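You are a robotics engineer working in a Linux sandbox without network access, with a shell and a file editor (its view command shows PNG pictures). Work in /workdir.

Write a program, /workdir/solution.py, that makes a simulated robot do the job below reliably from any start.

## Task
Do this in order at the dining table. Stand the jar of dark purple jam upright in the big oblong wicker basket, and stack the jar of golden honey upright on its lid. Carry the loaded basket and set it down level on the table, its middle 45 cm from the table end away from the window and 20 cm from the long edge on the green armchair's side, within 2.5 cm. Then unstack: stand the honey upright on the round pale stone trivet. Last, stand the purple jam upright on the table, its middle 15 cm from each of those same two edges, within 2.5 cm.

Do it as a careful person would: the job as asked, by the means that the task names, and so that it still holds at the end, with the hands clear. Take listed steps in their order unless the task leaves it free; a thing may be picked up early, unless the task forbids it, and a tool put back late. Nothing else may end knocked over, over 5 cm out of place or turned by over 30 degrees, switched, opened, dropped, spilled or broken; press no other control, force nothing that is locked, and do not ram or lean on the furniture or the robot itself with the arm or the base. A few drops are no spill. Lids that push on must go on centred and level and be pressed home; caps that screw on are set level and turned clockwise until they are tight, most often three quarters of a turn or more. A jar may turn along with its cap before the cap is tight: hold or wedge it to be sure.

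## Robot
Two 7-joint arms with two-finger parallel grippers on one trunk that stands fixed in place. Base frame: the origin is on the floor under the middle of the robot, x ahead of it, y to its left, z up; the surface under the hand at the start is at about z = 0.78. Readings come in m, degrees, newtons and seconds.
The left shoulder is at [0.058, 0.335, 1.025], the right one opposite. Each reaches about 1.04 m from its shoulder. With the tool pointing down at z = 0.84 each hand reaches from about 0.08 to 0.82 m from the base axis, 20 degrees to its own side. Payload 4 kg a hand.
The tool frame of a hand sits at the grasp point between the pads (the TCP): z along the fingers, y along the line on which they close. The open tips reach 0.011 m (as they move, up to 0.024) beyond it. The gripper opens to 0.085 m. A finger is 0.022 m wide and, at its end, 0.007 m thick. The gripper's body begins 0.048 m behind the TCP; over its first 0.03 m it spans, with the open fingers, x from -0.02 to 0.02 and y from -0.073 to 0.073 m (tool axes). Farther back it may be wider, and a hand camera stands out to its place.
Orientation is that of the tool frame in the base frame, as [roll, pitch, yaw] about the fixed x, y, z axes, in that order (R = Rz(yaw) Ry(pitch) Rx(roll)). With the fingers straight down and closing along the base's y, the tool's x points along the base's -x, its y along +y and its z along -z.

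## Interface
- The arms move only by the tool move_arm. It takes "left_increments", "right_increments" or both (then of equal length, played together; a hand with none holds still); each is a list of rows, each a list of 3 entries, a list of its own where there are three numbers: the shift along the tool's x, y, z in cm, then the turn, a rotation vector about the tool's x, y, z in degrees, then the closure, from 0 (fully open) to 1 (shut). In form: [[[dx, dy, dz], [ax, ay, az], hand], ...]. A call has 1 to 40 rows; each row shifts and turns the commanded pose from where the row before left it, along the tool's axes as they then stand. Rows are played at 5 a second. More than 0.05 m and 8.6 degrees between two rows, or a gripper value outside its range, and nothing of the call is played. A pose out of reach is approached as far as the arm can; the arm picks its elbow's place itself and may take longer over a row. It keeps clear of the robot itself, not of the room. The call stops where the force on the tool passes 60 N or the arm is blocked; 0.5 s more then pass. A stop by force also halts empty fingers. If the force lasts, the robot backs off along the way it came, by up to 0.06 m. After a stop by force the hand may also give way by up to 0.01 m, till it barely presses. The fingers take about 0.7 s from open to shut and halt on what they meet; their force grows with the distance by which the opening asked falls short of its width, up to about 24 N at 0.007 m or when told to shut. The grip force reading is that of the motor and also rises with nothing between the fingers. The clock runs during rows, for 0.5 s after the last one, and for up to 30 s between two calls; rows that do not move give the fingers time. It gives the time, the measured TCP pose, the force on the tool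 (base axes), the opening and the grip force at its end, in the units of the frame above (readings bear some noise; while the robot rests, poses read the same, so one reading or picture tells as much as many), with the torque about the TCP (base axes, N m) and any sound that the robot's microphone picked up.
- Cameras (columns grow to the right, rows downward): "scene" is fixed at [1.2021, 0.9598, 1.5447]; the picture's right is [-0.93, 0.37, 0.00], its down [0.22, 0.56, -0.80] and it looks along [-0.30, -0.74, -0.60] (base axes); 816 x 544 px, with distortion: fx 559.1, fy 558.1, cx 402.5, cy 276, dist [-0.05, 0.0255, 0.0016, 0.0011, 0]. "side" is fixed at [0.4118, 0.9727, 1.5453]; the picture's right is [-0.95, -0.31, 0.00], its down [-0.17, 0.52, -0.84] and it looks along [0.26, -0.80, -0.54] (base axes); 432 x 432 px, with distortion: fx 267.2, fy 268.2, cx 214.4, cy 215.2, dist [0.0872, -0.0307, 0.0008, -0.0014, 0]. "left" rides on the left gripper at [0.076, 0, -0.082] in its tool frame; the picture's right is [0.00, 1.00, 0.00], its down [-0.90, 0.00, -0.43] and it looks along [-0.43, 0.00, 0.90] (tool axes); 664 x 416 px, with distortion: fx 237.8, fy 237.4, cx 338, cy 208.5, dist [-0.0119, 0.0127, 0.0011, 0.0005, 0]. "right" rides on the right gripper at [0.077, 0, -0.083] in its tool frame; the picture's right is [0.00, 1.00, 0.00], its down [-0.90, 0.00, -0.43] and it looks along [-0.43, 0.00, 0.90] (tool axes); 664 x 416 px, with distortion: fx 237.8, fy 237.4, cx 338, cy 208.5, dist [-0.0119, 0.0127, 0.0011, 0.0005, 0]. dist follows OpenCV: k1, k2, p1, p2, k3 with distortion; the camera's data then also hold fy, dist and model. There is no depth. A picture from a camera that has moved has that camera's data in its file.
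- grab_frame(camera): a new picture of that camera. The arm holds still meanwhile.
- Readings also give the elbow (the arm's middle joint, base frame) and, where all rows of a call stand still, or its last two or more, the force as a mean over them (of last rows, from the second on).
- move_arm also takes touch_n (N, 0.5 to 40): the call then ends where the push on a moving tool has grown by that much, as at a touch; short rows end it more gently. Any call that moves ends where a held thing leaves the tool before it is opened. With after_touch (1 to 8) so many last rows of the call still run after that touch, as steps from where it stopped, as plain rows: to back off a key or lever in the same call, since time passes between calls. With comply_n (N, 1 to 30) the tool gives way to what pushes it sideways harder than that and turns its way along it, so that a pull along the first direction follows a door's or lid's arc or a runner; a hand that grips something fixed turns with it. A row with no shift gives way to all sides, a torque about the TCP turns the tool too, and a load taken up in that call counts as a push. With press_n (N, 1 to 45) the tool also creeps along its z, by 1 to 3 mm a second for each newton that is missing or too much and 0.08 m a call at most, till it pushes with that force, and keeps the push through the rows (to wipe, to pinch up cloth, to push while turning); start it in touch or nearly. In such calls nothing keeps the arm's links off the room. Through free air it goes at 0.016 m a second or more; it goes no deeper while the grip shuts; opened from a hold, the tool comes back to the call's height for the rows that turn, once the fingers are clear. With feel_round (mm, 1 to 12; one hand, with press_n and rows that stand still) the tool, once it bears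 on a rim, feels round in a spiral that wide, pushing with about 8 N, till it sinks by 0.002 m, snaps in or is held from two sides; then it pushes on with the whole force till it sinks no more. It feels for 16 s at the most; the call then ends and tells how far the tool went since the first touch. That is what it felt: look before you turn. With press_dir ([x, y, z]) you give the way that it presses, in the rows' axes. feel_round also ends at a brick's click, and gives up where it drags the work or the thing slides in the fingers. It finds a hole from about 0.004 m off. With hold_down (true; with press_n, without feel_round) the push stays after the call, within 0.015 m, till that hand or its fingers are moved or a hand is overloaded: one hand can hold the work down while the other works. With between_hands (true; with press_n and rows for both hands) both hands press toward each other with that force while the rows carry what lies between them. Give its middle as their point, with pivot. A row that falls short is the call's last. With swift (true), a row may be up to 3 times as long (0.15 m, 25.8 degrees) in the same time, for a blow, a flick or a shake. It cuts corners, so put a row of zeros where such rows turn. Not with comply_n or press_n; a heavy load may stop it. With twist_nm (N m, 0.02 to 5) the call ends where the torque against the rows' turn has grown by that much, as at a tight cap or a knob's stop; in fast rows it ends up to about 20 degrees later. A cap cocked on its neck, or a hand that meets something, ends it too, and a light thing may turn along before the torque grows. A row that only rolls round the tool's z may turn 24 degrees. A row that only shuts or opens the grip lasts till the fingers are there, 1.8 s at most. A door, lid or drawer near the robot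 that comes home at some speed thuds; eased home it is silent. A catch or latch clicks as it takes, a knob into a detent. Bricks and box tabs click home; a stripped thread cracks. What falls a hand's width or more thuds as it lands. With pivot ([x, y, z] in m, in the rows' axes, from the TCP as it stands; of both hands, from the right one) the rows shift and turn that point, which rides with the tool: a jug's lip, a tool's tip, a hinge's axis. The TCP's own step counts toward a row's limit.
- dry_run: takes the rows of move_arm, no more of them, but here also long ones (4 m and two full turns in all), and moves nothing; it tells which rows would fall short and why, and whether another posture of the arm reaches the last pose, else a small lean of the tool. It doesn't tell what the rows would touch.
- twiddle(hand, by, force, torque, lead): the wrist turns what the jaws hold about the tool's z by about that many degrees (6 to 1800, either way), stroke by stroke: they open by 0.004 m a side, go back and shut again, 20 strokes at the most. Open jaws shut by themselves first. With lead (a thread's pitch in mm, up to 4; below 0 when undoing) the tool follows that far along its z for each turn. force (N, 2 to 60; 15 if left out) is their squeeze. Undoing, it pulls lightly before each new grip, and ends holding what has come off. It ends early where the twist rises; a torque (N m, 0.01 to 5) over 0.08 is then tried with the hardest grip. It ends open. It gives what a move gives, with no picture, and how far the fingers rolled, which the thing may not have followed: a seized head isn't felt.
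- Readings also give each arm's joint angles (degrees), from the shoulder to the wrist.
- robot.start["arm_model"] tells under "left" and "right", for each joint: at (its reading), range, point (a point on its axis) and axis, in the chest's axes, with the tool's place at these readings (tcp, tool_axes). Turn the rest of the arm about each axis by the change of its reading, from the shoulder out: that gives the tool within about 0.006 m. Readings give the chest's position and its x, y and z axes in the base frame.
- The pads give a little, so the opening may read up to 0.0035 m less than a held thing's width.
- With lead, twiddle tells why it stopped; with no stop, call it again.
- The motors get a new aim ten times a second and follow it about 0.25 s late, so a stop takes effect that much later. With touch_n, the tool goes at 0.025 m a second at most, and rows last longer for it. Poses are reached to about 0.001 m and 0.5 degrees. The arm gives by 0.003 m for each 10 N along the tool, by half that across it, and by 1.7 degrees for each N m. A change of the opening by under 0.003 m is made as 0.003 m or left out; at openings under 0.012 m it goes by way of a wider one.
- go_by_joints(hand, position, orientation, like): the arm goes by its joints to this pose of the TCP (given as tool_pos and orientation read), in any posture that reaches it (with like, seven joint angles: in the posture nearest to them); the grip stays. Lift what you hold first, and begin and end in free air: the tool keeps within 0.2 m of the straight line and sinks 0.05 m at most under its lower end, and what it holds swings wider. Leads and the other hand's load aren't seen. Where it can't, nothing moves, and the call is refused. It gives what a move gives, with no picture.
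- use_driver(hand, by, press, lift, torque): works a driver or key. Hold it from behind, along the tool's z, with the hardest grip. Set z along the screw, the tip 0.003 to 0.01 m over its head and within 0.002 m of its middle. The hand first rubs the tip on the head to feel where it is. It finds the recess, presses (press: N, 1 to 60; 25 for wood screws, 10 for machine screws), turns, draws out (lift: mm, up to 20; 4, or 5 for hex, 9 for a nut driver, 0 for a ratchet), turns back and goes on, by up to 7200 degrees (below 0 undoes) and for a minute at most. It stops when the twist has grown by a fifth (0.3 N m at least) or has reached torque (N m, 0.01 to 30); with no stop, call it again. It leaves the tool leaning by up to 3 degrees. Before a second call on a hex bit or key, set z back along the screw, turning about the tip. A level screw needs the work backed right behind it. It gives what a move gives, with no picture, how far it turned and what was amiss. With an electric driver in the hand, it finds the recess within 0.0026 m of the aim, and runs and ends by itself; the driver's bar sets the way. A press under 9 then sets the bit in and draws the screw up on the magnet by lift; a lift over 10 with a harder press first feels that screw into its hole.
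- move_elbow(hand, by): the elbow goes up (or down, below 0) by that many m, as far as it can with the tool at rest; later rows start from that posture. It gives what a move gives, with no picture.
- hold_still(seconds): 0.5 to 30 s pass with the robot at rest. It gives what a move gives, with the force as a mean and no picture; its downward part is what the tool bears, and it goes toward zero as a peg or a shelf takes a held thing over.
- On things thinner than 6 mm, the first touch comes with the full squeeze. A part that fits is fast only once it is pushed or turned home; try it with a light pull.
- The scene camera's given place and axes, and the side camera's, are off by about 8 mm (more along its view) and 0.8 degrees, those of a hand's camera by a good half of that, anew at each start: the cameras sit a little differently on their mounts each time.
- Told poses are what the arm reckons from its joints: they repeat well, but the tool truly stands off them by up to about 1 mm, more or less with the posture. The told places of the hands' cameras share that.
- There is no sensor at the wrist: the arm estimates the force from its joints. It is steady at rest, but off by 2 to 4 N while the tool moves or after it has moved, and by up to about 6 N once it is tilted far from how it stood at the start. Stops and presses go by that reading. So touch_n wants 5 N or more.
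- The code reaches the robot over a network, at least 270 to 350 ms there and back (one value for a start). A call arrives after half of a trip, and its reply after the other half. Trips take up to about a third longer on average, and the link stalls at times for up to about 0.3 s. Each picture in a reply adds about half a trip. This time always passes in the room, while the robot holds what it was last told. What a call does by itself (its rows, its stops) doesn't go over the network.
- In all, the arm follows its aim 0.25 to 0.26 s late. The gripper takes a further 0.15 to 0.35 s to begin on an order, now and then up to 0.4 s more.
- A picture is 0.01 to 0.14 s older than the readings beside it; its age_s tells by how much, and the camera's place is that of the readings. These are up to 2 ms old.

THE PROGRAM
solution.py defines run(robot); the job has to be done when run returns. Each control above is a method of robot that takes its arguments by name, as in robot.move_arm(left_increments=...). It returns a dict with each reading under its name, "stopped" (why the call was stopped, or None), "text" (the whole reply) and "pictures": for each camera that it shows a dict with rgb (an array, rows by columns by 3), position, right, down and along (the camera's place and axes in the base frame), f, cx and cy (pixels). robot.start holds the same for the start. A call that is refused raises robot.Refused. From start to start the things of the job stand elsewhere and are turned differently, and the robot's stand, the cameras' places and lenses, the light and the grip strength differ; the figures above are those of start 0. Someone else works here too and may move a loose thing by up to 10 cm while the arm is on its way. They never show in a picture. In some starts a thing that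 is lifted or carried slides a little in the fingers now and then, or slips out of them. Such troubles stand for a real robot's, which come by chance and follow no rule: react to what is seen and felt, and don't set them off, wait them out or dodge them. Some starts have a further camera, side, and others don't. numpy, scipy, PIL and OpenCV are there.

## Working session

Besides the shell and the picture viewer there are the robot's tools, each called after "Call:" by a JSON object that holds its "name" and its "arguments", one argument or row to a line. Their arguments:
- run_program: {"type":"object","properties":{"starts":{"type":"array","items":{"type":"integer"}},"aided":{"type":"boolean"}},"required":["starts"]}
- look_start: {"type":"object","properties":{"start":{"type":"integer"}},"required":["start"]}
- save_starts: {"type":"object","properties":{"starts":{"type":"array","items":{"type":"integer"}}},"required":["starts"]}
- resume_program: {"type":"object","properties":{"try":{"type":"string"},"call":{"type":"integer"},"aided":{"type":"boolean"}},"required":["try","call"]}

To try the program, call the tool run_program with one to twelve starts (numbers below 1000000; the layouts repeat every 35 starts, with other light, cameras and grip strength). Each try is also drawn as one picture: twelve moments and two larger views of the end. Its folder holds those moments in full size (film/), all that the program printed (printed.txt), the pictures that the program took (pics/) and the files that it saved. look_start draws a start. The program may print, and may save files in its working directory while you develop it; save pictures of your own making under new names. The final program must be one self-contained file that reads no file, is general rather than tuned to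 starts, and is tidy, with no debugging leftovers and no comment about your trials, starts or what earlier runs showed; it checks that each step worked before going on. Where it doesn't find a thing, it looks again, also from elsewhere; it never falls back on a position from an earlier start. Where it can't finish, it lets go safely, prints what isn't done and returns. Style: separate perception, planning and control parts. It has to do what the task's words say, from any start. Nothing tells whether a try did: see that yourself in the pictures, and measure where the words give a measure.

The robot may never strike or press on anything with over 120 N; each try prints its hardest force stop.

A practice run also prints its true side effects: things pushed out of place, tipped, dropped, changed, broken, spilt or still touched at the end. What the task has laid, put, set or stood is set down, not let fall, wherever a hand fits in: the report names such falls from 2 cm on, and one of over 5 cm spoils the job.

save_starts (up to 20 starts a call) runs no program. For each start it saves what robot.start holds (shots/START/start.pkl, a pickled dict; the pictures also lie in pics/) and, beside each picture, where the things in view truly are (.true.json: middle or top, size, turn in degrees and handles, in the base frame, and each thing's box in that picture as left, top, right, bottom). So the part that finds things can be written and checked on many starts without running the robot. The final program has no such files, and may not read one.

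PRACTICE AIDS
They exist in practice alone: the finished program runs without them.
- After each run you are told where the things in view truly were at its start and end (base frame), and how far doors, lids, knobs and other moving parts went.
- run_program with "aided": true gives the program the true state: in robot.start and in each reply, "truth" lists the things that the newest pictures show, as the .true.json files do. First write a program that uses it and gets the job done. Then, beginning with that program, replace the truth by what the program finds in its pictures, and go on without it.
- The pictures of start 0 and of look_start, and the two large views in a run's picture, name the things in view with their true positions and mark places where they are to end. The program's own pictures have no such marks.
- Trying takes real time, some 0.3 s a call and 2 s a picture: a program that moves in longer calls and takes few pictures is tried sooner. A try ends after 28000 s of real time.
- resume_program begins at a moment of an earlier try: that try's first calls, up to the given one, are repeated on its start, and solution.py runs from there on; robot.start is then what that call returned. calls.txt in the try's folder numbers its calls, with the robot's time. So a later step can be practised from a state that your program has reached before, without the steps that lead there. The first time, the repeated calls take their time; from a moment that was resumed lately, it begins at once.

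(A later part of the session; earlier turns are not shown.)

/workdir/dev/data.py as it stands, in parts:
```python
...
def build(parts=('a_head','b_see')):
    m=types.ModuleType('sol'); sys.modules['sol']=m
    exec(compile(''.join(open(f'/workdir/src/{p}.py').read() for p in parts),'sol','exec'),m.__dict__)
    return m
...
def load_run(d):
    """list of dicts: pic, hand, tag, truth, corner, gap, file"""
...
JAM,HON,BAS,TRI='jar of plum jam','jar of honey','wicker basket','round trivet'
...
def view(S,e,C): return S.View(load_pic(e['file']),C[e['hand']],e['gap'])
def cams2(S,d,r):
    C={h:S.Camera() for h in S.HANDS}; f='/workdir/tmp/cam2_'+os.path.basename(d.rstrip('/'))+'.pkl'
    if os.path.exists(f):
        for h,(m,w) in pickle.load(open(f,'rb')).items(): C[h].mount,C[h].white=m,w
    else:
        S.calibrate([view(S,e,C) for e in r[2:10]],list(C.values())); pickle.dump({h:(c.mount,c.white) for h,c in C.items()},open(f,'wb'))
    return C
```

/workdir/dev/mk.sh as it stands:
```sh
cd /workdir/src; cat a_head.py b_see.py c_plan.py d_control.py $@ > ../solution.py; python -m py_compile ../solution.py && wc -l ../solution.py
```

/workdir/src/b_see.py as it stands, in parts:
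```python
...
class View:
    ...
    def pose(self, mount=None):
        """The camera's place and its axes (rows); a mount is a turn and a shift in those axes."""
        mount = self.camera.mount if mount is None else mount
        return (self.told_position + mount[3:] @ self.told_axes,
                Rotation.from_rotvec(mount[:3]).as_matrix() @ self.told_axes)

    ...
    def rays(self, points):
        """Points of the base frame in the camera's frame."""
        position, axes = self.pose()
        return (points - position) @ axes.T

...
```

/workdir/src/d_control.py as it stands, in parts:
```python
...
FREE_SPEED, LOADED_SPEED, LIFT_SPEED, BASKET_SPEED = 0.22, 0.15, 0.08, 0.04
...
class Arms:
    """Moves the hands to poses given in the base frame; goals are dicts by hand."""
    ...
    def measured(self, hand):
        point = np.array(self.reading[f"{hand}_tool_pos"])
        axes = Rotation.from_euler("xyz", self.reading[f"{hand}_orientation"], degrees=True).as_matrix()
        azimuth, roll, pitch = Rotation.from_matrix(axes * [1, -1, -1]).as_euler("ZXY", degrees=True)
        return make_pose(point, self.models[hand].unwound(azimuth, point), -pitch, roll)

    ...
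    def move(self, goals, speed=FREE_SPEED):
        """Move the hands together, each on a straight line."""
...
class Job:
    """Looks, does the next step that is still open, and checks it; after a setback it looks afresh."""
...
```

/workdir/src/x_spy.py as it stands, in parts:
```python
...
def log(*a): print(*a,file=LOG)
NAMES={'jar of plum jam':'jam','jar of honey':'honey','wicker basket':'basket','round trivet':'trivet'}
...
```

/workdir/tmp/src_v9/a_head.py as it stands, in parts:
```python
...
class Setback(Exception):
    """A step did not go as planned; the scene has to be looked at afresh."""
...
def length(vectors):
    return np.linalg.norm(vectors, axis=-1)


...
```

Call:
{"name": "run_program", "arguments": {
  "starts": [84,105,106,107,108,109,110,111,112,113,114,115],
  "aided": true
}}

```text
start 84: the program ran to its end; ended at 413 s after 170 calls; force stops 0; side effects: none; picture: runs/013_start84/film.png
truly, at the start (base frame, m): jar of plum jam middle [0.496, 0.24, 0.827], turned -96.0 degrees; wicker basket top [0.494, -0.181, 0.788], turned 180.0 degrees; jar of honey middle [0.687, 0.244, 0.827], turned -133.0 degrees; wicker basket middle [0.494, -0.181, 0.845], turned 180.0 degrees; dining table top [0.9, 0.13, 0.78], turned 180.0 degrees; round trivet middle [0.948, 0.047, 0.79], turned -35.0 degrees; remote control power key middle [0.52, -0.39, 0.801], slid to -0.0 (shut 0.0, open 0.003); remote control middle [0.45, -0.39, 0.789], turned -90.0 degrees
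truly, at the end (base frame, m): jar of plum jam middle [0.382, 0.159, 0.827], turned -80.0 degrees; wicker basket top [0.678, 0.113, 0.788], turned -143.0 degrees; jar of honey middle [0.913, 0.015, 0.846], turned -131.0 degrees; wicker basket middle [0.678, 0.113, 0.845], turned -143.0 degrees; dining table top [0.9, 0.13, 0.78], turned 180.0 degrees; round trivet middle [0.948, 0.047, 0.79], turned -35.0 degrees; remote control power key middle [0.52, -0.39, 0.801], slid to -0.0 (shut 0.0, open 0.003); remote control middle [0.45, -0.39, 0.789], turned -90.0 degrees
truly, parts that move: remote control power key slides from 0 (shut) to 3 (open) mm: -0 at the start, -0 to -0 on the way, -0 at the end
The job is done.
real time 742 cpu 45 robot time 411.8

start 105: the program ran to its end; ended at 425 s after 169 calls; force stops 0; side effects: none; picture: runs/013_start105/film.png
truly, at the start (base frame, m): jar of plum jam middle [0.471, 0.195, 0.827], turned -76.0 degrees; wicker basket top [0.577, -0.108, 0.788], turned 180.0 degrees; jar of honey middle [0.676, 0.205, 0.827], turned 46.0 degrees; wicker basket middle [0.577, -0.108, 0.845], turned 180.0 degrees; dining table top [0.9, 0.13, 0.78], turned 180.0 degrees; round trivet middle [0.924, 0.049, 0.79], turned 132.0 degrees
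truly, at the end (base frame, m): jar of plum jam middle [0.383, 0.156, 0.827], turned -63.0 degrees; wicker basket top [0.678, 0.109, 0.788], turned -135.0 degrees; jar of honey middle [0.903, 0.004, 0.846], turned 76.0 degrees; wicker basket middle [0.678, 0.109, 0.845], turned -135.0 degrees; dining table top [0.9, 0.13, 0.78], turned 180.0 degrees; round trivet middle [0.924, 0.049, 0.79], turned 132.0 degrees; remote control power key middle [0.52, -0.39, 0.801], slid to -0.0 (shut 0.0, open 0.003); remote control middle [0.45, -0.39, 0.789], turned -90.0 degrees
truly, parts that move: remote control power key slides from 0 (shut) to 3 (open) mm: -0 at the start, -0 to -0 on the way, -0 at the end
The job is done.
real time 757 cpu 43 robot time 423.5

start 106: the program ran to its end; ended at 408 s after 169 calls; force stops 0; side effects: none; picture: runs/013_start106/film.png
truly, at the start (base frame, m): jar of plum jam middle [0.449, 0.116, 0.827], turned 85.0 degrees; wicker basket top [0.582, -0.216, 0.788], turned 180.0 degrees; jar of honey middle [0.795, 0.064, 0.827], turned 85.0 degrees; wicker basket middle [0.582, -0.216, 0.845], turned 180.0 degrees; dining table top [0.85, 0.13, 0.78], turned 180.0 degrees; round trivet middle [0.9, -0.1, 0.79], turned 180.0 degrees; remote control power key middle [0.47, -0.39, 0.801], slid to -0.0 (shut 0.0, open 0.003); remote control middle [0.4, -0.39, 0.789], turned -90.0 degrees
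truly, at the end (base frame, m): jar of plum jam middle [0.327, 0.161, 0.827], turned 62.0 degrees; wicker basket top [0.628, 0.111, 0.788], turned -180.0 degrees; jar of honey middle [0.887, -0.103, 0.846], turned 52.0 degrees; wicker basket middle [0.628, 0.111, 0.845], turned -180.0 degrees; dining table top [0.85, 0.13, 0.78], turned 180.0 degrees; round trivet middle [0.9, -0.1, 0.79], turned 180.0 degrees; remote control power key middle [0.47, -0.39, 0.801], slid to -0.0 (shut 0.0, open 0.003); remote control middle [0.4, -0.39, 0.789], turned -90.0 degrees
truly, parts that move: remote control power key slides from 0 (shut) to 3 (open) mm: -0 at the start, -0 to -0 on the way, -0 at the end
The job is done.
real time 744 cpu 43 robot time 407.0

start 107: the program ran to its end; ended at 604 s after 235 calls; force stops 0; side effects: none; picture: runs/013_start107/film.png
truly, at the start (base frame, m): jar of plum jam middle [0.582, 0.211, 0.827], turned -45.0 degrees; wicker basket top [0.595, -0.116, 0.788], turned 180.0 degrees; jar of honey middle [0.459, 0.076, 0.827], turned 108.0 degrees; wicker basket middle [0.595, -0.116, 0.845], turned 180.0 degrees; dining table top [0.85, 0.18, 0.78], turned 180.0 degrees; round trivet middle [0.904, 0.031, 0.79], turned 169.0 degrees; remote control power key middle [0.47, -0.34, 0.801], slid to -0.0 (shut 0.0, open 0.003); remote control middle [0.4, -0.34, 0.789], turned -90.0 degrees
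truly, at the end (base frame, m): jar of plum jam middle [0.331, 0.208, 0.827], turned -60.0 degrees; wicker basket top [0.632, 0.159, 0.788], turned -158.0 degrees; jar of honey middle [0.875, 0.016, 0.846], turned 148.0 degrees; wicker basket middle [0.632, 0.159, 0.845], turned -158.0 degrees; dining table top [0.85, 0.18, 0.78], turned 180.0 degrees; round trivet middle [0.904, 0.031, 0.79], turned 169.0 degrees; remote control power key middle [0.47, -0.34, 0.801], slid to -0.0 (shut 0.0, open 0.003); remote control middle [0.4, -0.34, 0.789], turned -90.0 degrees
truly, parts that move: remote control power key slides from 0 (shut) to 3 (open) mm: -0 at the start, -0 to -0 on the way, -0 at the end
Setback: stopped in row 6 (right hand): the held thing left the tool; the commanded pose is now the measured one
Setback: the jam has slid in the fingers and needs a new hold
The job is done.
real time 1036 cpu 62 robot time 602.6

start 108: the program ran to its end; ended at 416 s after 172 calls; force stops 0; side effects: none; picture: runs/013_start108/film.png
truly, at the start (base frame, m): jar of plum jam middle [0.322, 0.163, 0.827], turned 33.0 degrees; wicker basket top [0.421, -0.242, 0.788], turned 180.0 degrees; jar of honey middle [0.663, 0.049, 0.827], turned 20.0 degrees; wicker basket middle [0.421, -0.242, 0.845], turned 180.0 degrees; dining table top [0.85, 0.08, 0.78], turned 180.0 degrees; round trivet middle [0.867, 0.071, 0.79], turned 27.0 degrees; remote control power key middle [0.47, -0.44, 0.801], slid to -0.0 (shut 0.0, open 0.003)
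truly, at the end (base frame, m): jar of plum jam middle [0.33, 0.109, 0.827], turned -70.0 degrees; wicker basket top [0.631, 0.06, 0.788], turned 113.0 degrees; jar of honey middle [0.864, 0.087, 0.846], turned -102.0 degrees; wicker basket middle [0.631, 0.06, 0.845], turned 113.0 degrees; dining table top [0.85, 0.08, 0.78], turned 180.0 degrees; round trivet middle [0.867, 0.071, 0.79], turned 27.0 degrees; remote control power key middle [0.47, -0.44, 0.801], slid to -0.0 (shut 0.0, open 0.003); remote control middle [0.4, -0.44, 0.789], turned -90.0 degrees
truly, parts that move: remote control power key slides from 0 (shut) to 3 (open) mm: -0 at the start, -0 to -0 on the way, -0 at the end
The job is done.
real time 749 cpu 42 robot time 414.9

start 109: the program ran to its end; ended at 463 s after 185 calls; force stops 0; side effects: none; picture: runs/013_start109/film.png
truly, at the start (base frame, m): jar of plum jam middle [0.313, 0.234, 0.827], turned -34.0 degrees; wicker basket top [0.358, -0.041, 0.788], turned -180.0 degrees; jar of honey middle [0.571, 0.273, 0.827], turned 87.0 degrees; wicker basket middle [0.358, -0.041, 0.845], turned -180.0 degrees; dining table top [0.85, 0.18, 0.78], turned -180.0 degrees; round trivet middle [0.839, 0.078, 0.79], turned -124.0 degrees; remote control middle [0.4, -0.34, 0.789], turned -90.0 degrees; remote control power key middle [0.47, -0.34, 0.801], slid to -0.0 (shut 0.0, open 0.003)
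truly, at the end (base frame, m): jar of plum jam middle [0.33, 0.212, 0.827], turned -9.0 degrees; wicker basket top [0.628, 0.165, 0.788], turned -127.0 degrees; jar of honey middle [0.838, 0.062, 0.846], turned 115.0 degrees; wicker basket middle [0.628, 0.165, 0.845], turned -127.0 degrees; dining table top [0.85, 0.18, 0.78], turned -180.0 degrees; round trivet middle [0.839, 0.078, 0.79], turned -124.0 degrees; remote control power key middle [0.47, -0.34, 0.801], slid to -0.0 (shut 0.0, open 0.003); remote control middle [0.4, -0.34, 0.789], turned -90.0 degrees
truly, parts that move: remote control power key slides from 0 (shut) to 3 (open) mm: -0 at the start, -0 to -0 on the way, -0 at the end
SURVEY FAILED 8 the table's edges are not in sight
SURVEY FAILED 10 the table's edges are not in sight
re-approach jam
The job is done.
real time 822 cpu 59 robot time 461.8

start 110: the program ran to its end; ended at 410 s after 168 calls; force stops 0; side effects: none; picture: runs/013_start110/film.png
truly, at the start (base frame, m): jar of plum jam middle [0.531, 0.24, 0.827], turned -179.0 degrees; wicker basket top [0.441, -0.179, 0.788], turned 180.0 degrees; jar of honey middle [0.435, 0.017, 0.827], turned -46.0 degrees; wicker basket middle [0.441, -0.179, 0.845], turned 180.0 degrees; dining table top [0.85, 0.13, 0.78], turned 180.0 degrees; round trivet middle [0.914, 0.048, 0.79], turned 98.0 degrees
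truly, at the end (base frame, m): jar of plum jam middle [0.33, 0.16, 0.827], turned -172.0 degrees; wicker basket top [0.63, 0.11, 0.788], turned -143.0 degrees; jar of honey middle [0.879, 0.015, 0.846], turned -6.0 degrees; wicker basket middle [0.63, 0.11, 0.845], turned -143.0 degrees; dining table top [0.85, 0.13, 0.78], turned 180.0 degrees; round trivet middle [0.914, 0.048, 0.79], turned 98.0 degrees; remote control power key middle [0.47, -0.39, 0.801], slid to -0.0 (shut 0.0, open 0.003); remote control middle [0.4, -0.39, 0.789], turned -90.0 degrees
truly, parts that move: remote control power key slides from 0 (shut) to 3 (open) mm: -0 at the start, -0 to -0 on the way, -0 at the end
The job is done.
real time 754 cpu 49 robot time 408.4

start 111: the program ran to its end; ended at 746 s after 310 calls; force stops 0; side effects: none; picture: runs/013_start111/film.png
truly, at the start (base frame, m): jar of plum jam middle [0.371, 0.212, 0.827], turned 162.0 degrees; wicker basket top [0.328, -0.217, 0.788], turned -180.0 degrees; jar of honey middle [0.659, 0.204, 0.827], turned 22.0 degrees; wicker basket middle [0.328, -0.217, 0.845], turned -180.0 degrees; dining table top [0.85, 0.13, 0.78], turned -180.0 degrees; round trivet middle [0.906, 0.084, 0.79], turned -98.0 degrees
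truly, at the end (base frame, m): jar of plum jam middle [0.33, 0.159, 0.827], turned 42.0 degrees; wicker basket top [0.631, 0.108, 0.788], turned 108.0 degrees; jar of honey middle [0.881, 0.106, 0.846], turned -140.0 degrees; wicker basket middle [0.631, 0.108, 0.845], turned 108.0 degrees; dining table top [0.85, 0.13, 0.78], turned -180.0 degrees; round trivet middle [0.906, 0.084, 0.79], turned -98.0 degrees; remote control power key middle [0.47, -0.39, 0.801], slid to -0.0 (shut 0.0, open 0.003); remote control middle [0.4, -0.39, 0.789], turned -90.0 degrees
truly, parts that move: remote control power key slides from 0 (shut) to 3 (open) mm: -0 at the start, -0 to -0 on the way, -0 at the end
re-approach jam
re-approach jam
Setback: the basket has slid in the fingers and needs a new hold
Setback: the basket has slid in the fingers and needs a new hold
Setback: the honey has slid in the fingers and needs a new hold
The job is done.
real time 1374 cpu 87 robot time 744.4

start 112: the program ran to its end; ended at 478 s after 199 calls; force stops 0; side effects: none; picture: runs/013_start112/film.png
truly, at the start (base frame, m): jar of plum jam middle [0.422, 0.094, 0.827], turned 48.0 degrees; wicker basket top [0.361, -0.113, 0.788], turned 180.0 degrees; jar of honey middle [0.586, 0.146, 0.827], turned -60.0 degrees; wicker basket middle [0.361, -0.113, 0.845], turned 180.0 degrees; dining table top [0.85, 0.18, 0.78], turned 180.0 degrees; round trivet middle [0.825, 0.012, 0.79], turned -89.0 degrees
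truly, at the end (base frame, m): jar of plum jam middle [0.33, 0.211, 0.827], turned 72.0 degrees; wicker basket top [0.631, 0.16, 0.788], turned -135.0 degrees; jar of honey middle [0.825, 0.012, 0.846], turned -66.0 degrees; wicker basket middle [0.631, 0.16, 0.845], turned -135.0 degrees; dining table top [0.85, 0.18, 0.78], turned 180.0 degrees; round trivet middle [0.825, 0.012, 0.79], turned -89.0 degrees; remote control power key middle [0.47, -0.34, 0.801], slid to -0.0 (shut 0.0, open 0.003); remote control middle [0.4, -0.34, 0.789], turned -90.0 degrees
truly, parts that move: remote control power key slides from 0 (shut) to 3 (open) mm: -0 at the start, -0 to -0 on the way, -0 at the end
Setback: stopped in row 6 (right hand): the held thing left the tool; the commanded pose is now the measured one
The job is done.
real time 840 cpu 52 robot time 476.5

start 113: the program ran to its end; ended at 406 s after 171 calls; force stops 0; side effects: none; picture: runs/013_start113/film.png
truly, at the start (base frame, m): jar of plum jam middle [0.312, 0.132, 0.827], turned -145.0 degrees; wicker basket top [0.499, -0.145, 0.788], turned 180.0 degrees; jar of honey middle [0.746, 0.252, 0.827], turned 38.0 degrees; wicker basket middle [0.499, -0.145, 0.845], turned 180.0 degrees; dining table top [0.85, 0.18, 0.78], turned 180.0 degrees; round trivet middle [0.824, 0.051, 0.79], turned -50.0 degrees; remote control middle [0.4, -0.34, 0.789], turned -90.0 degrees; remote control power key middle [0.47, -0.34, 0.801], slid to -0.0 (shut 0.0, open 0.003)
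truly, at the end (base frame, m): jar of plum jam middle [0.328, 0.21, 0.827], turned -139.0 degrees; wicker basket top [0.627, 0.164, 0.788], turned -135.0 degrees; jar of honey middle [0.821, 0.035, 0.846], turned 42.0 degrees; wicker basket middle [0.627, 0.164, 0.845], turned -135.0 degrees; dining table top [0.85, 0.18, 0.78], turned 180.0 degrees; round trivet middle [0.824, 0.051, 0.79], turned -50.0 degrees; remote control power key middle [0.47, -0.34, 0.801], slid to -0.0 (shut 0.0, open 0.003); remote control middle [0.4, -0.34, 0.789], turned -90.0 degrees
truly, parts that move: remote control power key slides from 0 (shut) to 3 (open) mm: -0 at the start, -0 to -0 on the way, -0 at the end
The job is done.
real time 747 cpu 44 robot time 404.8

start 114: the program ran to its end; ended at 494 s after 214 calls; force stops 0; side effects: none; picture: runs/013_start114/film.png
truly, at the start (base frame, m): jar of plum jam middle [0.588, 0.318, 0.827], turned -82.0 degrees; wicker basket top [0.513, -0.117, 0.788], turned 180.0 degrees; jar of honey middle [0.528, 0.099, 0.827], turned -81.0 degrees; wicker basket middle [0.513, -0.117, 0.845], turned 180.0 degrees; dining table top [0.85, 0.18, 0.78], turned 180.0 degrees; round trivet middle [0.838, 0.047, 0.79], turned -110.0 degrees
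truly, at the end (base frame, m): jar of plum jam middle [0.329, 0.21, 0.827], turned -84.0 degrees; wicker basket top [0.63, 0.162, 0.788], turned -142.0 degrees; jar of honey middle [0.836, 0.03, 0.846], turned -48.0 degrees; wicker basket middle [0.63, 0.162, 0.845], turned -142.0 degrees; dining table top [0.85, 0.18, 0.78], turned 180.0 degrees; round trivet middle [0.838, 0.047, 0.79], turned -110.0 degrees; remote control power key middle [0.47, -0.34, 0.801], slid to -0.0 (shut 0.0, open 0.003); remote control middle [0.4, -0.34, 0.789], turned -90.0 degrees
truly, parts that move: remote control power key slides from 0 (shut) to 3 (open) mm: -0 at the start, -0 to -0 on the way, -0 at the end
Setback: the basket has slid in the fingers and needs a new hold
The job is done.
real time 943 cpu 55 robot time 493.2

start 115: the program ran to its end; ended at 1203 s after 387 calls; force stops 0; side effects: preserve tipped; preserve was dropped, not set down; jar of plum jam was let fall 17 cm into its place; picture: runs/013_start115/film.png
truly, at the start (base frame, m): jar of plum jam middle [0.467, 0.202, 0.827], turned 2.0 degrees; wicker basket top [0.384, -0.092, 0.788], turned 180.0 degrees; jar of honey middle [0.731, 0.299, 0.827], turned -147.0 degrees; wicker basket middle [0.384, -0.092, 0.845], turned 180.0 degrees; dining table top [0.85, 0.18, 0.78], turned 180.0 degrees; round trivet middle [0.81, 0.071, 0.79], turned -132.0 degrees; remote control middle [0.4, -0.34, 0.789], turned -90.0 degrees; remote control power key middle [0.47, -0.34, 0.801], slid to -0.0 (shut 0.0, open 0.003)
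truly, at the end (base frame, m): jar of plum jam middle [0.418, 0.174, 0.814], turned 60.0 degrees; wicker basket top [0.622, 0.165, 0.788], turned -121.0 degrees; jar of honey middle [0.796, 0.077, 0.846], turned -144.0 degrees; wicker basket middle [0.622, 0.165, 0.845], turned -121.0 degrees; dining table top [0.85, 0.18, 0.78], turned 180.0 degrees; round trivet middle [0.81, 0.071, 0.79], turned -132.0 degrees; remote control power key middle [0.47, -0.34, 0.801], slid to -0.0 (shut 0.0, open 0.003); remote control middle [0.4, -0.34, 0.789], turned -90.0 degrees
truly, parts that move: remote control power key slides from 0 (shut) to 3 (open) mm: -0 at the start, -0 to -0 on the way, -0 at the end
Setback: stopped in row 12 (right hand): the held thing left the tool; the commanded pose is now the measured one
SURVEY FAILED 6 the second jar is not in sight
SURVEY FAILED 8 the second jar is not in sight
SURVEY FAILED 10 the second jar is not in sight
Setback: the second jar is not in sight
SURVEY FAILED 6 the second jar is not in sight
SURVEY FAILED 8 the second jar is not in sight
SURVEY FAILED 10 the second jar is not in sight
Setback: the second jar is not in sight
SURVEY FAILED 6 the second jar is not in sight
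SURVEY FAILED 8 the second jar is not in sight
SURVEY FAILED 10 the second jar is not in sight
Setback: the second jar is not in sight
SURVEY FAILED 6 the second jar is not in sight
SURVEY FAILED 8 the second jar is not in sight
SURVEY FAILED 10 the second jar is not in sight
Setback: the second jar is not in sight
SURVEY FAILED 6 the second jar is not in sight
SURVEY FAILED 8 the second jar is not in sight
SURVEY FAILED 10 the second jar is not in sight
Setback: the second jar is not in sight
SURVEY FAILED 6 the second jar is not in sight
SURVEY FAILED 8 the second jar is not in sight
SURVEY FAILED 10 the second jar is not in sight
Setback: the second jar is not in sight
SURVEY FAILED 6 the second jar is not in sight
SURVEY FAILED 8 the second jar is not in sight
SURVEY FAILED 10 the second jar is not in sight
Setback: the second jar is not in sight
SURVEY FAILED 6 the second jar is not in sight
SURVEY FAILED 8 the second jar is not in sight
SURVEY FAILED 10 the second jar is not in sight
Setback: the second jar is not in sight
SURVEY FAILED 6 the second jar is not in sight
SURVEY FAILED 8 the second jar is not in sight
SURVEY FAILED 10 the second jar is not in sight
Setback: the second jar is not in sight
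SURVEY FAILED 6 the second jar is not in sight
SURVEY FAILED 8 the second jar is not in sight
SURVEY FAILED 10 the second jar is not in sight
Setback: the second jar is not in sight
SURVEY FAILED 6 the second jar is not in sight
SURVEY FAILED 8 the second jar is not in sight
SURVEY FAILED 10 the second jar is not in sight
Setback: the second jar is not in sight
Not done: the jam to its place on the table
real time 1995 cpu 278 robot time 1203.1
```

```bash
cd /workdir; cat dev/ctx.sh; sh dev/ctx.sh runs/013_start115 14 8 | cut -c1-260; echo; grep -n "SURVEY" runs/013_start109/trace.txt | cut -c1-300
```

```text
# ctx.sh run before after [nth]: the trace around a setback
grep -v "^ *File\|~~~\|^    self\.\|^    raise\|^    return\|^    arms\|^    \^\|look \(left\|right\)" runs/$1/trace.txt | sed 's/ M \[[^]]*\]//; s/np.float64//g' | cut -c1-${W:-215} | awk -v b=$2 -v e=$3 -v n=${4:-1} '{a[NR]=$0} /SETBACK/{c++; if(c==n)f=NR} END{for(i=f-b;i<=f+e;i++)print a[i]}'
























19:SURVEY FAILED 8 the table's edges are not in sight
24:SURVEY FAILED 10 the table's edges are not in sight
29:SURVEY 12 [0.1784 0.3608] 0.25 jam [0.312  0.2353 0.827 ] err [-1.   1.3  0. ] | honey [0.5704 0.2741 0.827 ] err [-0.6  1.1  0. ] | basket [ 0.3564 -0.0417] err [-1.6 -0.7] yaw 0.4 err 0.4 | trivet [0.8381 0.0787] err [-0.9  0.7]
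216:SURVEY 6 [0.1784 0.3608] 0.25 jam [0.629  0.1654 0.835 ] err [1.  0.4 0. ] | honey [0.629  0.1654 0.929 ] err [-1.   0.4  0. ] | basket [0.6287 0.1661] err [0.7 1.1] yaw 52.9 err -0.1 | trivet [0.8377 0.078 ] err [-1.3  0. ]
302:SURVEY 6 [0.1784 0.3608] 0.25 jam [0.3299 0.2123 0.827 ] err [-0.1  0.3  0. ] | honey [0.8374 0.0625 0.846 ] err [-0.6  0.5  0. ] | basket [0.6288 0.1658] err [0.8 0.8] yaw 52.9 err -0.1 | trivet [0.838  0.0775] err [-1.  -0.5]grep: runs/runs/013_start115/trace.txt: No such file or directory
```

View /workdir/runs/013_start115/film.png

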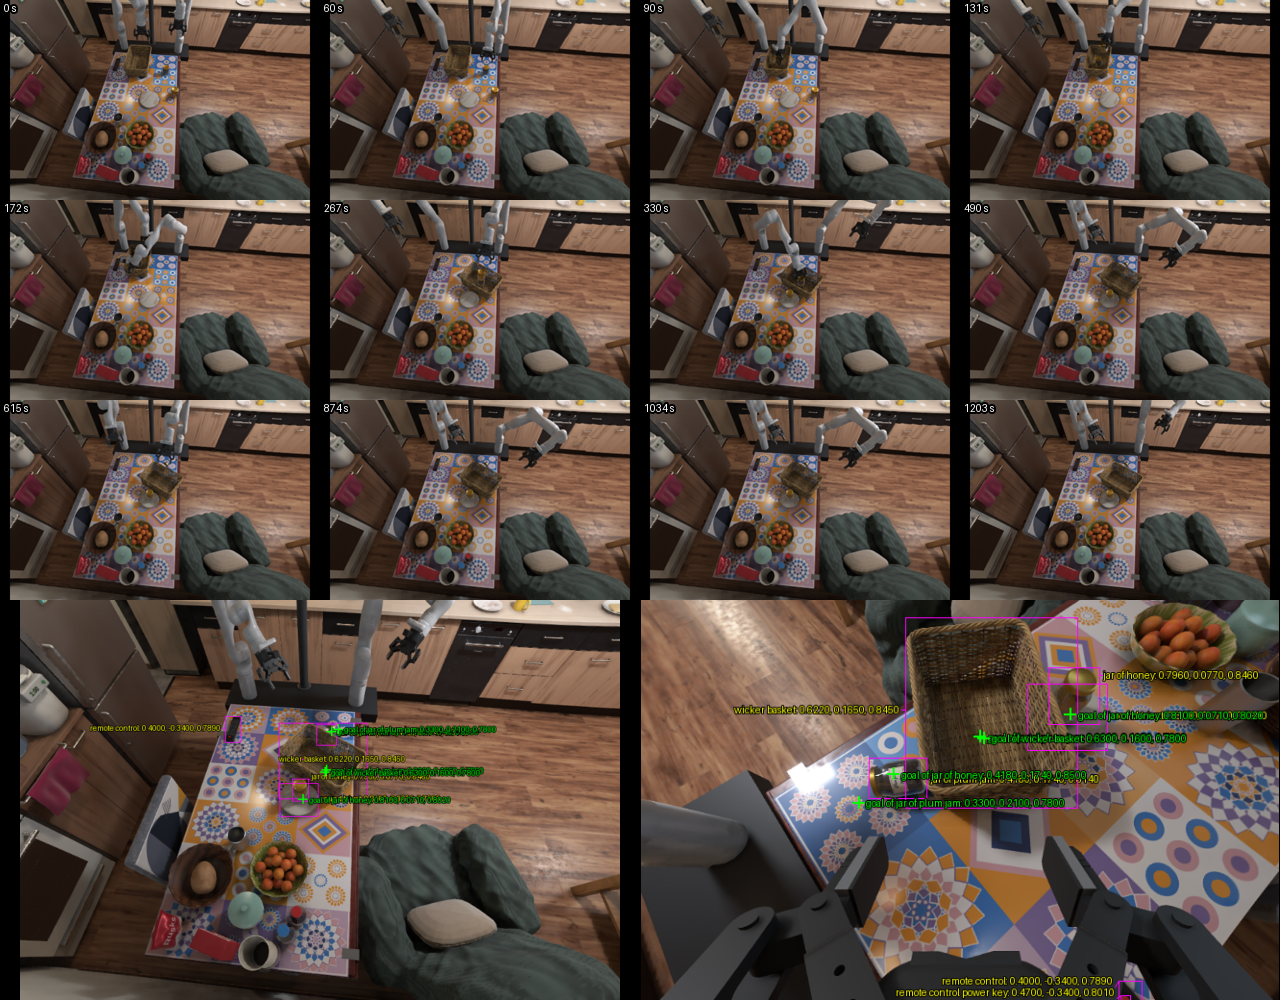

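```bash
cd /workdir; sh dev/ctx.sh 013_start115 14 8 | cut -c1-260; echo; sh dev/ctx.sh 013_start107 6 4;  echo; sh dev/ctx.sh 013_start112 6 4; grep -c . runs/*/printed.txt | head -0; grep -h "held thing left" runs/0{09,10,11,12,13}_*/trace.txt | grep "#" | cut -c1-140
```

```text
REFIND jam [0.624  0.1652 0.835 ] err [2.  0.2 0. ]
  #145 326.4 move r n6 t12 [0.6071, 0.1506, 0.9084] [-179.9, -24.9, 41.7] F [-0.4, 1.4, 1.3] g 0.0853 J [40, 47, -2, 66, 1, 42, 0]  
REFIND jam [0.6233 0.1649 0.835 ] err [ 1.3 -0.1  0. ]
  #147 330.2 move r n11 t12 [0.623, 0.1649, 0.8575] [-179.9, -24.9, 41.7] F [-0.1, 1.6, 1.4] g 0.0853 J [40, 53, -2, 63, 1, 39, 0]  
REFIND jam [0.6233 0.1653 0.835 ] err [1.3 0.3 0. ]
  #149 333.3 move r n2 t [0.6225, 0.1643, 0.8583] [-179.8, -24.9, 41.7] F [-1.2, 3.3, 1.8] g 0.0667 J [40, 53, -2, 63, 1, 39, 0]  
      T jam [0.622, 0.164, 0.835, 17.0, 0]
      T basket [0.622, 0.165, 0.845, -121.0, 0]
  #150 337.1 move r n15 t [0.6233, 0.1649, 1.0092] [-179.8, -24.9, 41.7] F [1.1, -0.2, -3.9] g 0.0667 J [40, 47, -2, 48, 1, 61, 0]  
      T jam [0.623, 0.165, 0.986, 17.0, 0]
      T jam [0.623, 0.164, 0.986, 17.0, 0]
HELD sag 0.0 true 0.2
  #152 341.2 move r n19 t [0.3754, 0.149, 1.0106] [180.0, -25.2, 43.1] F [-1.4, -0.1, 0.3] g 0.0191 J [63, 22, 3, 91, 9, 43, -22] stopped in row 12 (right hand): the held thing left the tool; the commanded pose is n
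      T jam [0.418, 0.174, 0.814, 60.0, 91]
SETBACK Traceback (most recent call last):
<run_path>.Setback: stopped in row 12 (right hand): the held thing left the tool; the commanded pose is now the measured one

  #154 345.1 move r n2 t [0.3754, 0.1491, 1.0107] [180.0, -25.2, 43.2] F [-1.7, -1.0, 0.3] g 0.0496 J [62, 22, 3, 91, 9, 43, -22]  
  #155 346.7 move l n3 t [0.4002, 0.5803, 1.18] [-179.9, -35.0, -60.1] F [0.4, 0.4, 0.5] g 0.0853 J [-72, 24, -23, 63, -24, 105, 105]  
  #155 346.7 move r n3 t [0.375, 0.1487, 1.0804] [180.0, -25.2, 43.2] F [0.9, -0.7, -0.4] g 0.0496 J [62, 19, 2, 82, 8, 55, -20]  
  #156 348.7 move l n2 t [0.4002, 0.5804, 1.18] [-179.9, -35.0, -60.1] F [0.5, 0.1, 0.5] g 0.0853 J [-72, 24, -23, 63, -24, 105, 105]  
  #156 348.7 move r n2 t [0.375, 0.1488, 1.0801] [180.0, -25.2, 43.2] F [0.9, -0.7, -0.4] g 0.0853 J [62, 19, 2, 82, 8, 55, -20]  
  #157 355.8 go_b r n0 t [0.4501, -0.334, 1.1939] [179.8, -24.7, 90.0] F [0.3, 1.5, 0.0] g 0.0853 J [-31, 15, -17, 68, -20, 103, 101]  

REFIND honey [0.6313 0.16   0.929 ] err [-0.7  1.   0. ]
  #123 311.9 move r n2 t12 [0.6311, 0.1603, 0.9525] [-179.7, -64.8, 30.4] F [-1.7, -1.2, 0.8] g 0.0852 J [57, 44, 17, 100, -18, -26, 0]  
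  #124 314.3 move r n2 t [0.6317, 0.1595, 0.953] [-179.5, -64.9, 30.2] F [-1.6, -1.4, 3.3] g 0.0664 J [57, 44, 16, 100, -18, -26, 0]  
      T honey [0.632, 0.16, 0.929, 152.0, 0]
  #125 316.4 move r n6 t [0.6319, 0.1596, 1.0092] [-179.4, -65.1, 30.1] F [-1.9, 0.2, 0.2] g 0.056 J [59, 38, 20, 98, -20, -18, 2] stopped in row 6 (right hand): the held thing left the tool; the commanded pose is n
      T honey [0.635, 0.162, 0.929, 155.0, 0]
SETBACK Traceback (most recent call last):
<run_path>.Setback: stopped in row 6 (right hand): the held thing left the tool; the commanded pose is now the measured one

  #127 320.3 move r n2 t [0.6319, 0.1598, 1.0095] [-179.5, -65.1, 30.1] F [-1.8, -0.4, 0.0] g 0.0504 J [59, 38, 20, 98, -20, -18, 2]  
  #128 321.8 move l n3 t [0.4, 0.5799, 1.1799] [-180.0, -34.8, -60.0] F [0.8, 0.8, 0.3] g 0.0852 J [-71, 24, -22, 63, -25, 106, 105]  

  #122 284.6 move r n2 t12 [0.6339, 0.164, 0.952] [179.9, -39.9, 30.9] F [1.8, -1.3, -1.0] g 0.0852 J [48, 42, 7, 75, 10, 24, -21]  
  #123 286.9 move r n2 t [0.6341, 0.1641, 0.9523] [179.9, -39.9, 31.1] F [2.0, -1.5, -1.3] g 0.0669 J [48, 42, 7, 75, 10, 24, -21]  
      T honey [0.633, 0.164, 0.929, -56.0, 0]
  #124 288.9 move r n6 t [0.6343, 0.1644, 1.0104] [-180.0, -40.1, 31.0] F [0.4, -1.9, -0.1] g 0.0435 J [47, 39, 5, 70, 9, 32, -19] stopped in row 6 (right hand): the held thing left the tool; the commanded pose is n
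      T jam [0.632, 0.158, 0.835, 71.0, 0]
      T honey [0.631, 0.164, 0.929, -53.0, 0]
SETBACK Traceback (most recent call last):
<run_path>.Setback: stopped in row 6 (right hand): the held thing left the tool; the commanded pose is now the measured one

  #126 292.9 move r n2 t [0.6341, 0.1645, 1.0104] [180.0, -40.0, 31.0] F [0.2, -1.7, -0.3] g 0.0501 J [47, 39, 5, 70, 9, 32, -19]  
  #127 294.4 move l n3 t [0.3999, 0.5804, 1.1799] [179.9, -34.9, -59.7] F [2.0, -2.5, 0.2] g 0.0852 J [-71, 24, -22, 63, -25, 105, 105]  
  #147 330.4 move r n8 t [0.6812, 0.1588, 0.9762] [179.8, -30.0, 38.9] F [0.9, -1.0, 0.2] M [0.38, 0.21, 0.08] g 0.0256 J [37, 51, -2, 48, 1
  #135 315.4 move r n8 t [0.6223, 0.1587, 1.0023] [179.9, -25.2, 41.4] F [2.1, -0.2, -2.4] M [0.0, 0.38, 0.1] g 0.0023 J [40, 46, -1, 51, 1,
  #165 390.3 move r n8 t [0.6206, 0.1499, 0.9613] [179.9, -25.0, 40.8] F [2.8, -1.5, 0.4] M [0.09, 0.63, 0.28] g 0.0 J [40, 46, 0, 58, 0, 51
  #121 282.2 move r n13 t [0.6625, 0.0736, 1.0052] [-179.8, -55.0, 16.5] F [-2.0, 0.9, -0.1] M [-0.04, -0.4, -0.04] g 0.0139 J [65, 38, 37, 
  #123 285.0 move l n5 t [0.6305, 0.2077, 1.0051] [179.9, -35.1, 2.6] F [-0.4, 1.3, 1.3] M [-0.15, 0.12, -0.09] g 0.0555 J [23, 20, 7, 101, 
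  #146 320.6 move r n15 t [0.6318, 0.1561, 0.9771] [180.0, -25.3, 40.6] F [0.6, 0.7, -0.3] M [0.06, 0.06, 0.17] g 0.0252 J [39, 47, -2, 53, 
  #150 314.3 move r n15 t [0.6277, 0.1564, 0.9639] [-179.8, -25.1, 40.9] F [-1.1, 2.2, 1.8] M [-0.22, -0.16, -0.25] g 0.0173 J [40, 47, -2, 
  #125 316.4 move r n6 t [0.6319, 0.1596, 1.0092] [-179.4, -65.1, 30.1] F [-1.9, 0.2, 0.2] M [0.01, -0.41, -0.33] g 0.056 J [59, 38, 20, 98,
  #124 288.9 move r n6 t [0.6343, 0.1644, 1.0104] [-180.0, -40.1, 31.0] F [0.4, -1.9, -0.1] M [0.17, -0.11, 0.34] g 0.0435 J [47, 39, 5, 70,
  #152 341.2 move r n19 t [0.3754, 0.149, 1.0106] [180.0, -25.2, 43.1] F [-1.4, -0.1, 0.3] M [-0.03, -0.21, -0.02] g 0.0191 J [63, 22, 3, 91
```

```bash
cd /workdir/dev; cat > l1.py <<'E'
from data import *
S=build(); globals().update({k:v for k,v in S.__dict__.items() if k[0]!='_'})
rows=[]
for d,J in(('../runs/013_start115',JAM),('../runs/011_start52',HON)):
    r=load_run(d); C=cams2(S,d,r); es=[e for e in r if e['truth'].get(J,[0]*5)[4]>60][:10]; print(es[0]['truth'])
    tiles=[]
    for e in es:
        v=view(S,e,C); p=v.rays(np.array(e['truth'][J][:3])); px=p[:2]/p[2]*v.focal+v.centre; s=0.09/p[2]*v.focal[0]
        M=np.array([[128/s,0,128-128/s*px[0]],[0,128/s,128-128/s*px[1]]])
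        tiles.append(cv2.warpAffine(v.rgb,M,(256,256),flags=cv2.INTER_CUBIC))
    rows+= [np.hstack(tiles[:5]),np.hstack(tiles[5:10])]
cv2.imwrite('../tmp/l1.png',np.clip(np.vstack(rows)*1.3,0,255)[...,::-1])
E
python l1.py
```

```text
{'jar of plum jam': [0.418, 0.174, 0.814, 60.0, 91], 'jar of honey': [0.796, 0.077, 0.846, -144.0, 0], 'wicker basket': [0.622, 0.165, 0.845, -121.0, 0], 'round trivet': [0.81, 0.071, 0.79, -132.0, 0]}
{'jar of plum jam': [0.63, 0.157, 0.835, 29.0, 0], 'jar of honey': [0.736, 0.104, 0.821, 47.0, 91], 'wicker basket': [0.637, 0.155, 0.845, 179.0, 0], 'round trivet': [0.9, -0.05, 0.79, 180.0, 0]}[ WARN:0@6.470] global loadsave.cpp:1063 imwrite_ Unsupported depth image for selected encoder is fallbacked to CV_8U.
```

View /workdir/tmp/l1.png

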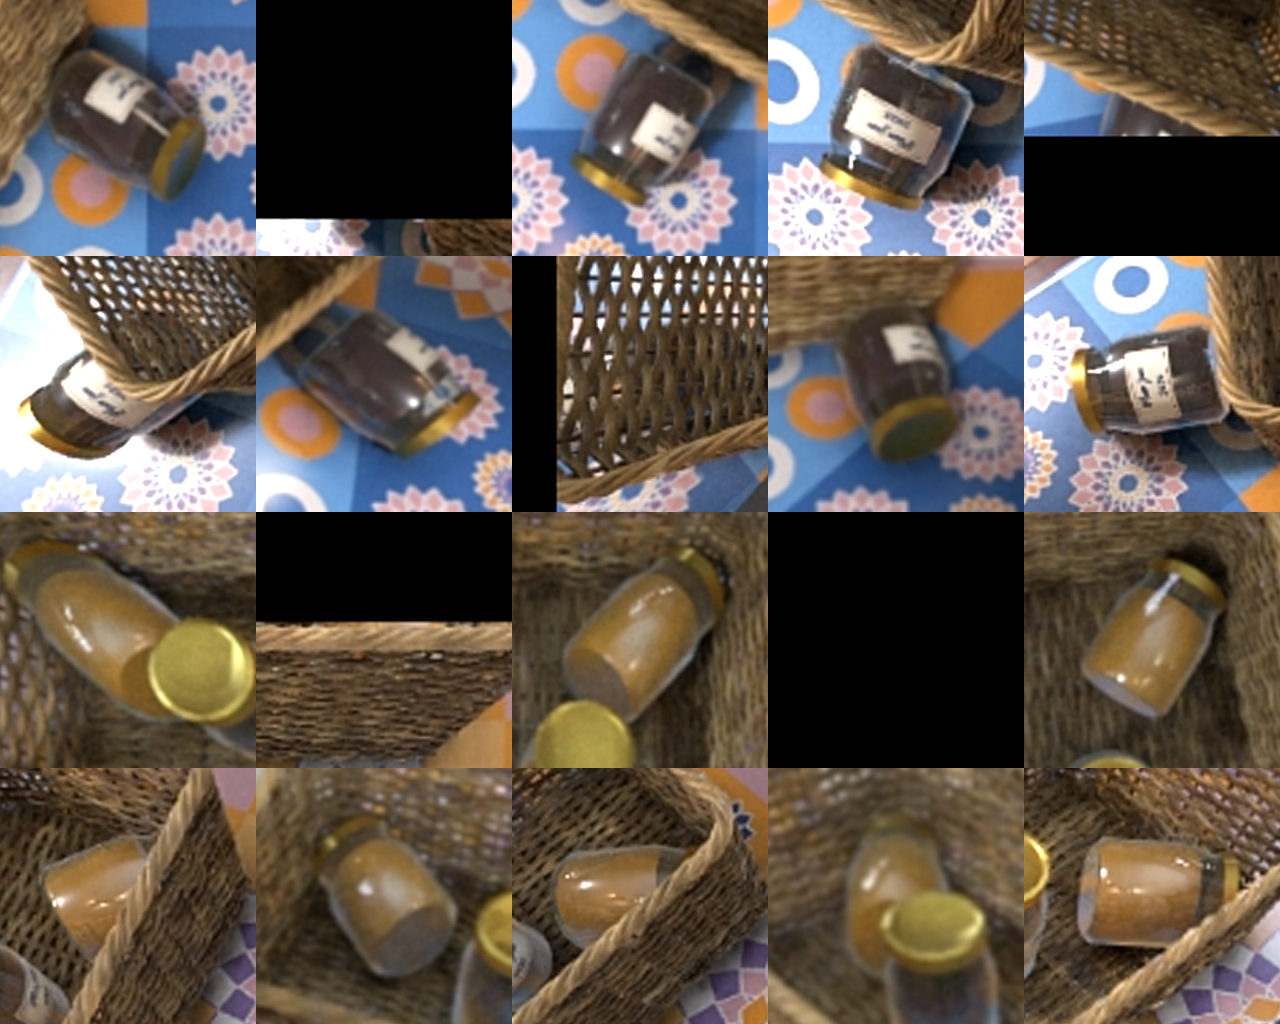

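```bash
cd /workdir; cat > src/x_drop.py <<'E'


# dev only: let a jar fall on its way, to practise standing it up
import random
class Drop:
    left=0; which=None; at=None; rng=None; stop_when_toppled=False
_increments=Arms.increments
def increments(self,paths):
    inc=_increments(self,paths)
    if Drop.at is not None:
        for rows in inc.values():
            k=int(Drop.at*len(rows)); del rows[k+3:]
            for row in rows[k:]: row[2]=0.1
    return inc
Arms.increments=increments
_bring=Job.bring_jar
def bring_jar(self,hand,goal):
    far=length(goal[:2]-self.arms.pose(hand)[:2])>0.08
    if Drop.left>0 and far and self.step in Drop.which and not getattr(self,'righting',False):
        Drop.left-=1; Drop.at=Drop.rng.uniform(0.15,0.7); log('TEST DROP',self.step,Drop.at); print('test drop at step',self.step,round(Drop.at,2))
        try: self.arms.move({hand:goal},LOADED_SPEED)
        except Setback: pass
        Drop.at=None; self.planner.arms[hand].missed[-1:]=[]
        self.arms.reading=self.robot.hold_still(seconds=1.0); self.arms.aim[hand]=self.arms.measured(hand); self.arms.closure[hand]=0.1
        raise Setback('test drop')
    _bring(self,hand,goal)
Job.bring_jar=bring_jar
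class Done(Exception): pass
_survey=Job.survey
def survey(self):
    try: _survey(self)
    except Setback:
        if Drop.stop_when_toppled: raise Done()
        raise
    finally: print('  jars',{NAMES[k]:v for k,v in SPY.T.items() if 'jar' in k and v[4]>10})
Job.survey=survey
_run2=run
def run(robot):
    Drop.rng=random.Random(str(robot.start['left_tool_pos'])+str(robot.start['pictures']['left']['f']))
    Drop.left=5; Drop.which=Drop.rng.choice([(3,),(4,)]); Drop.stop_when_toppled=True
    try: _run2(robot)
    except Done: print('toppled')
E
sh dev/mk.sh x_spy.py x_drop.py
```

```text
1503 ../solution.py
```

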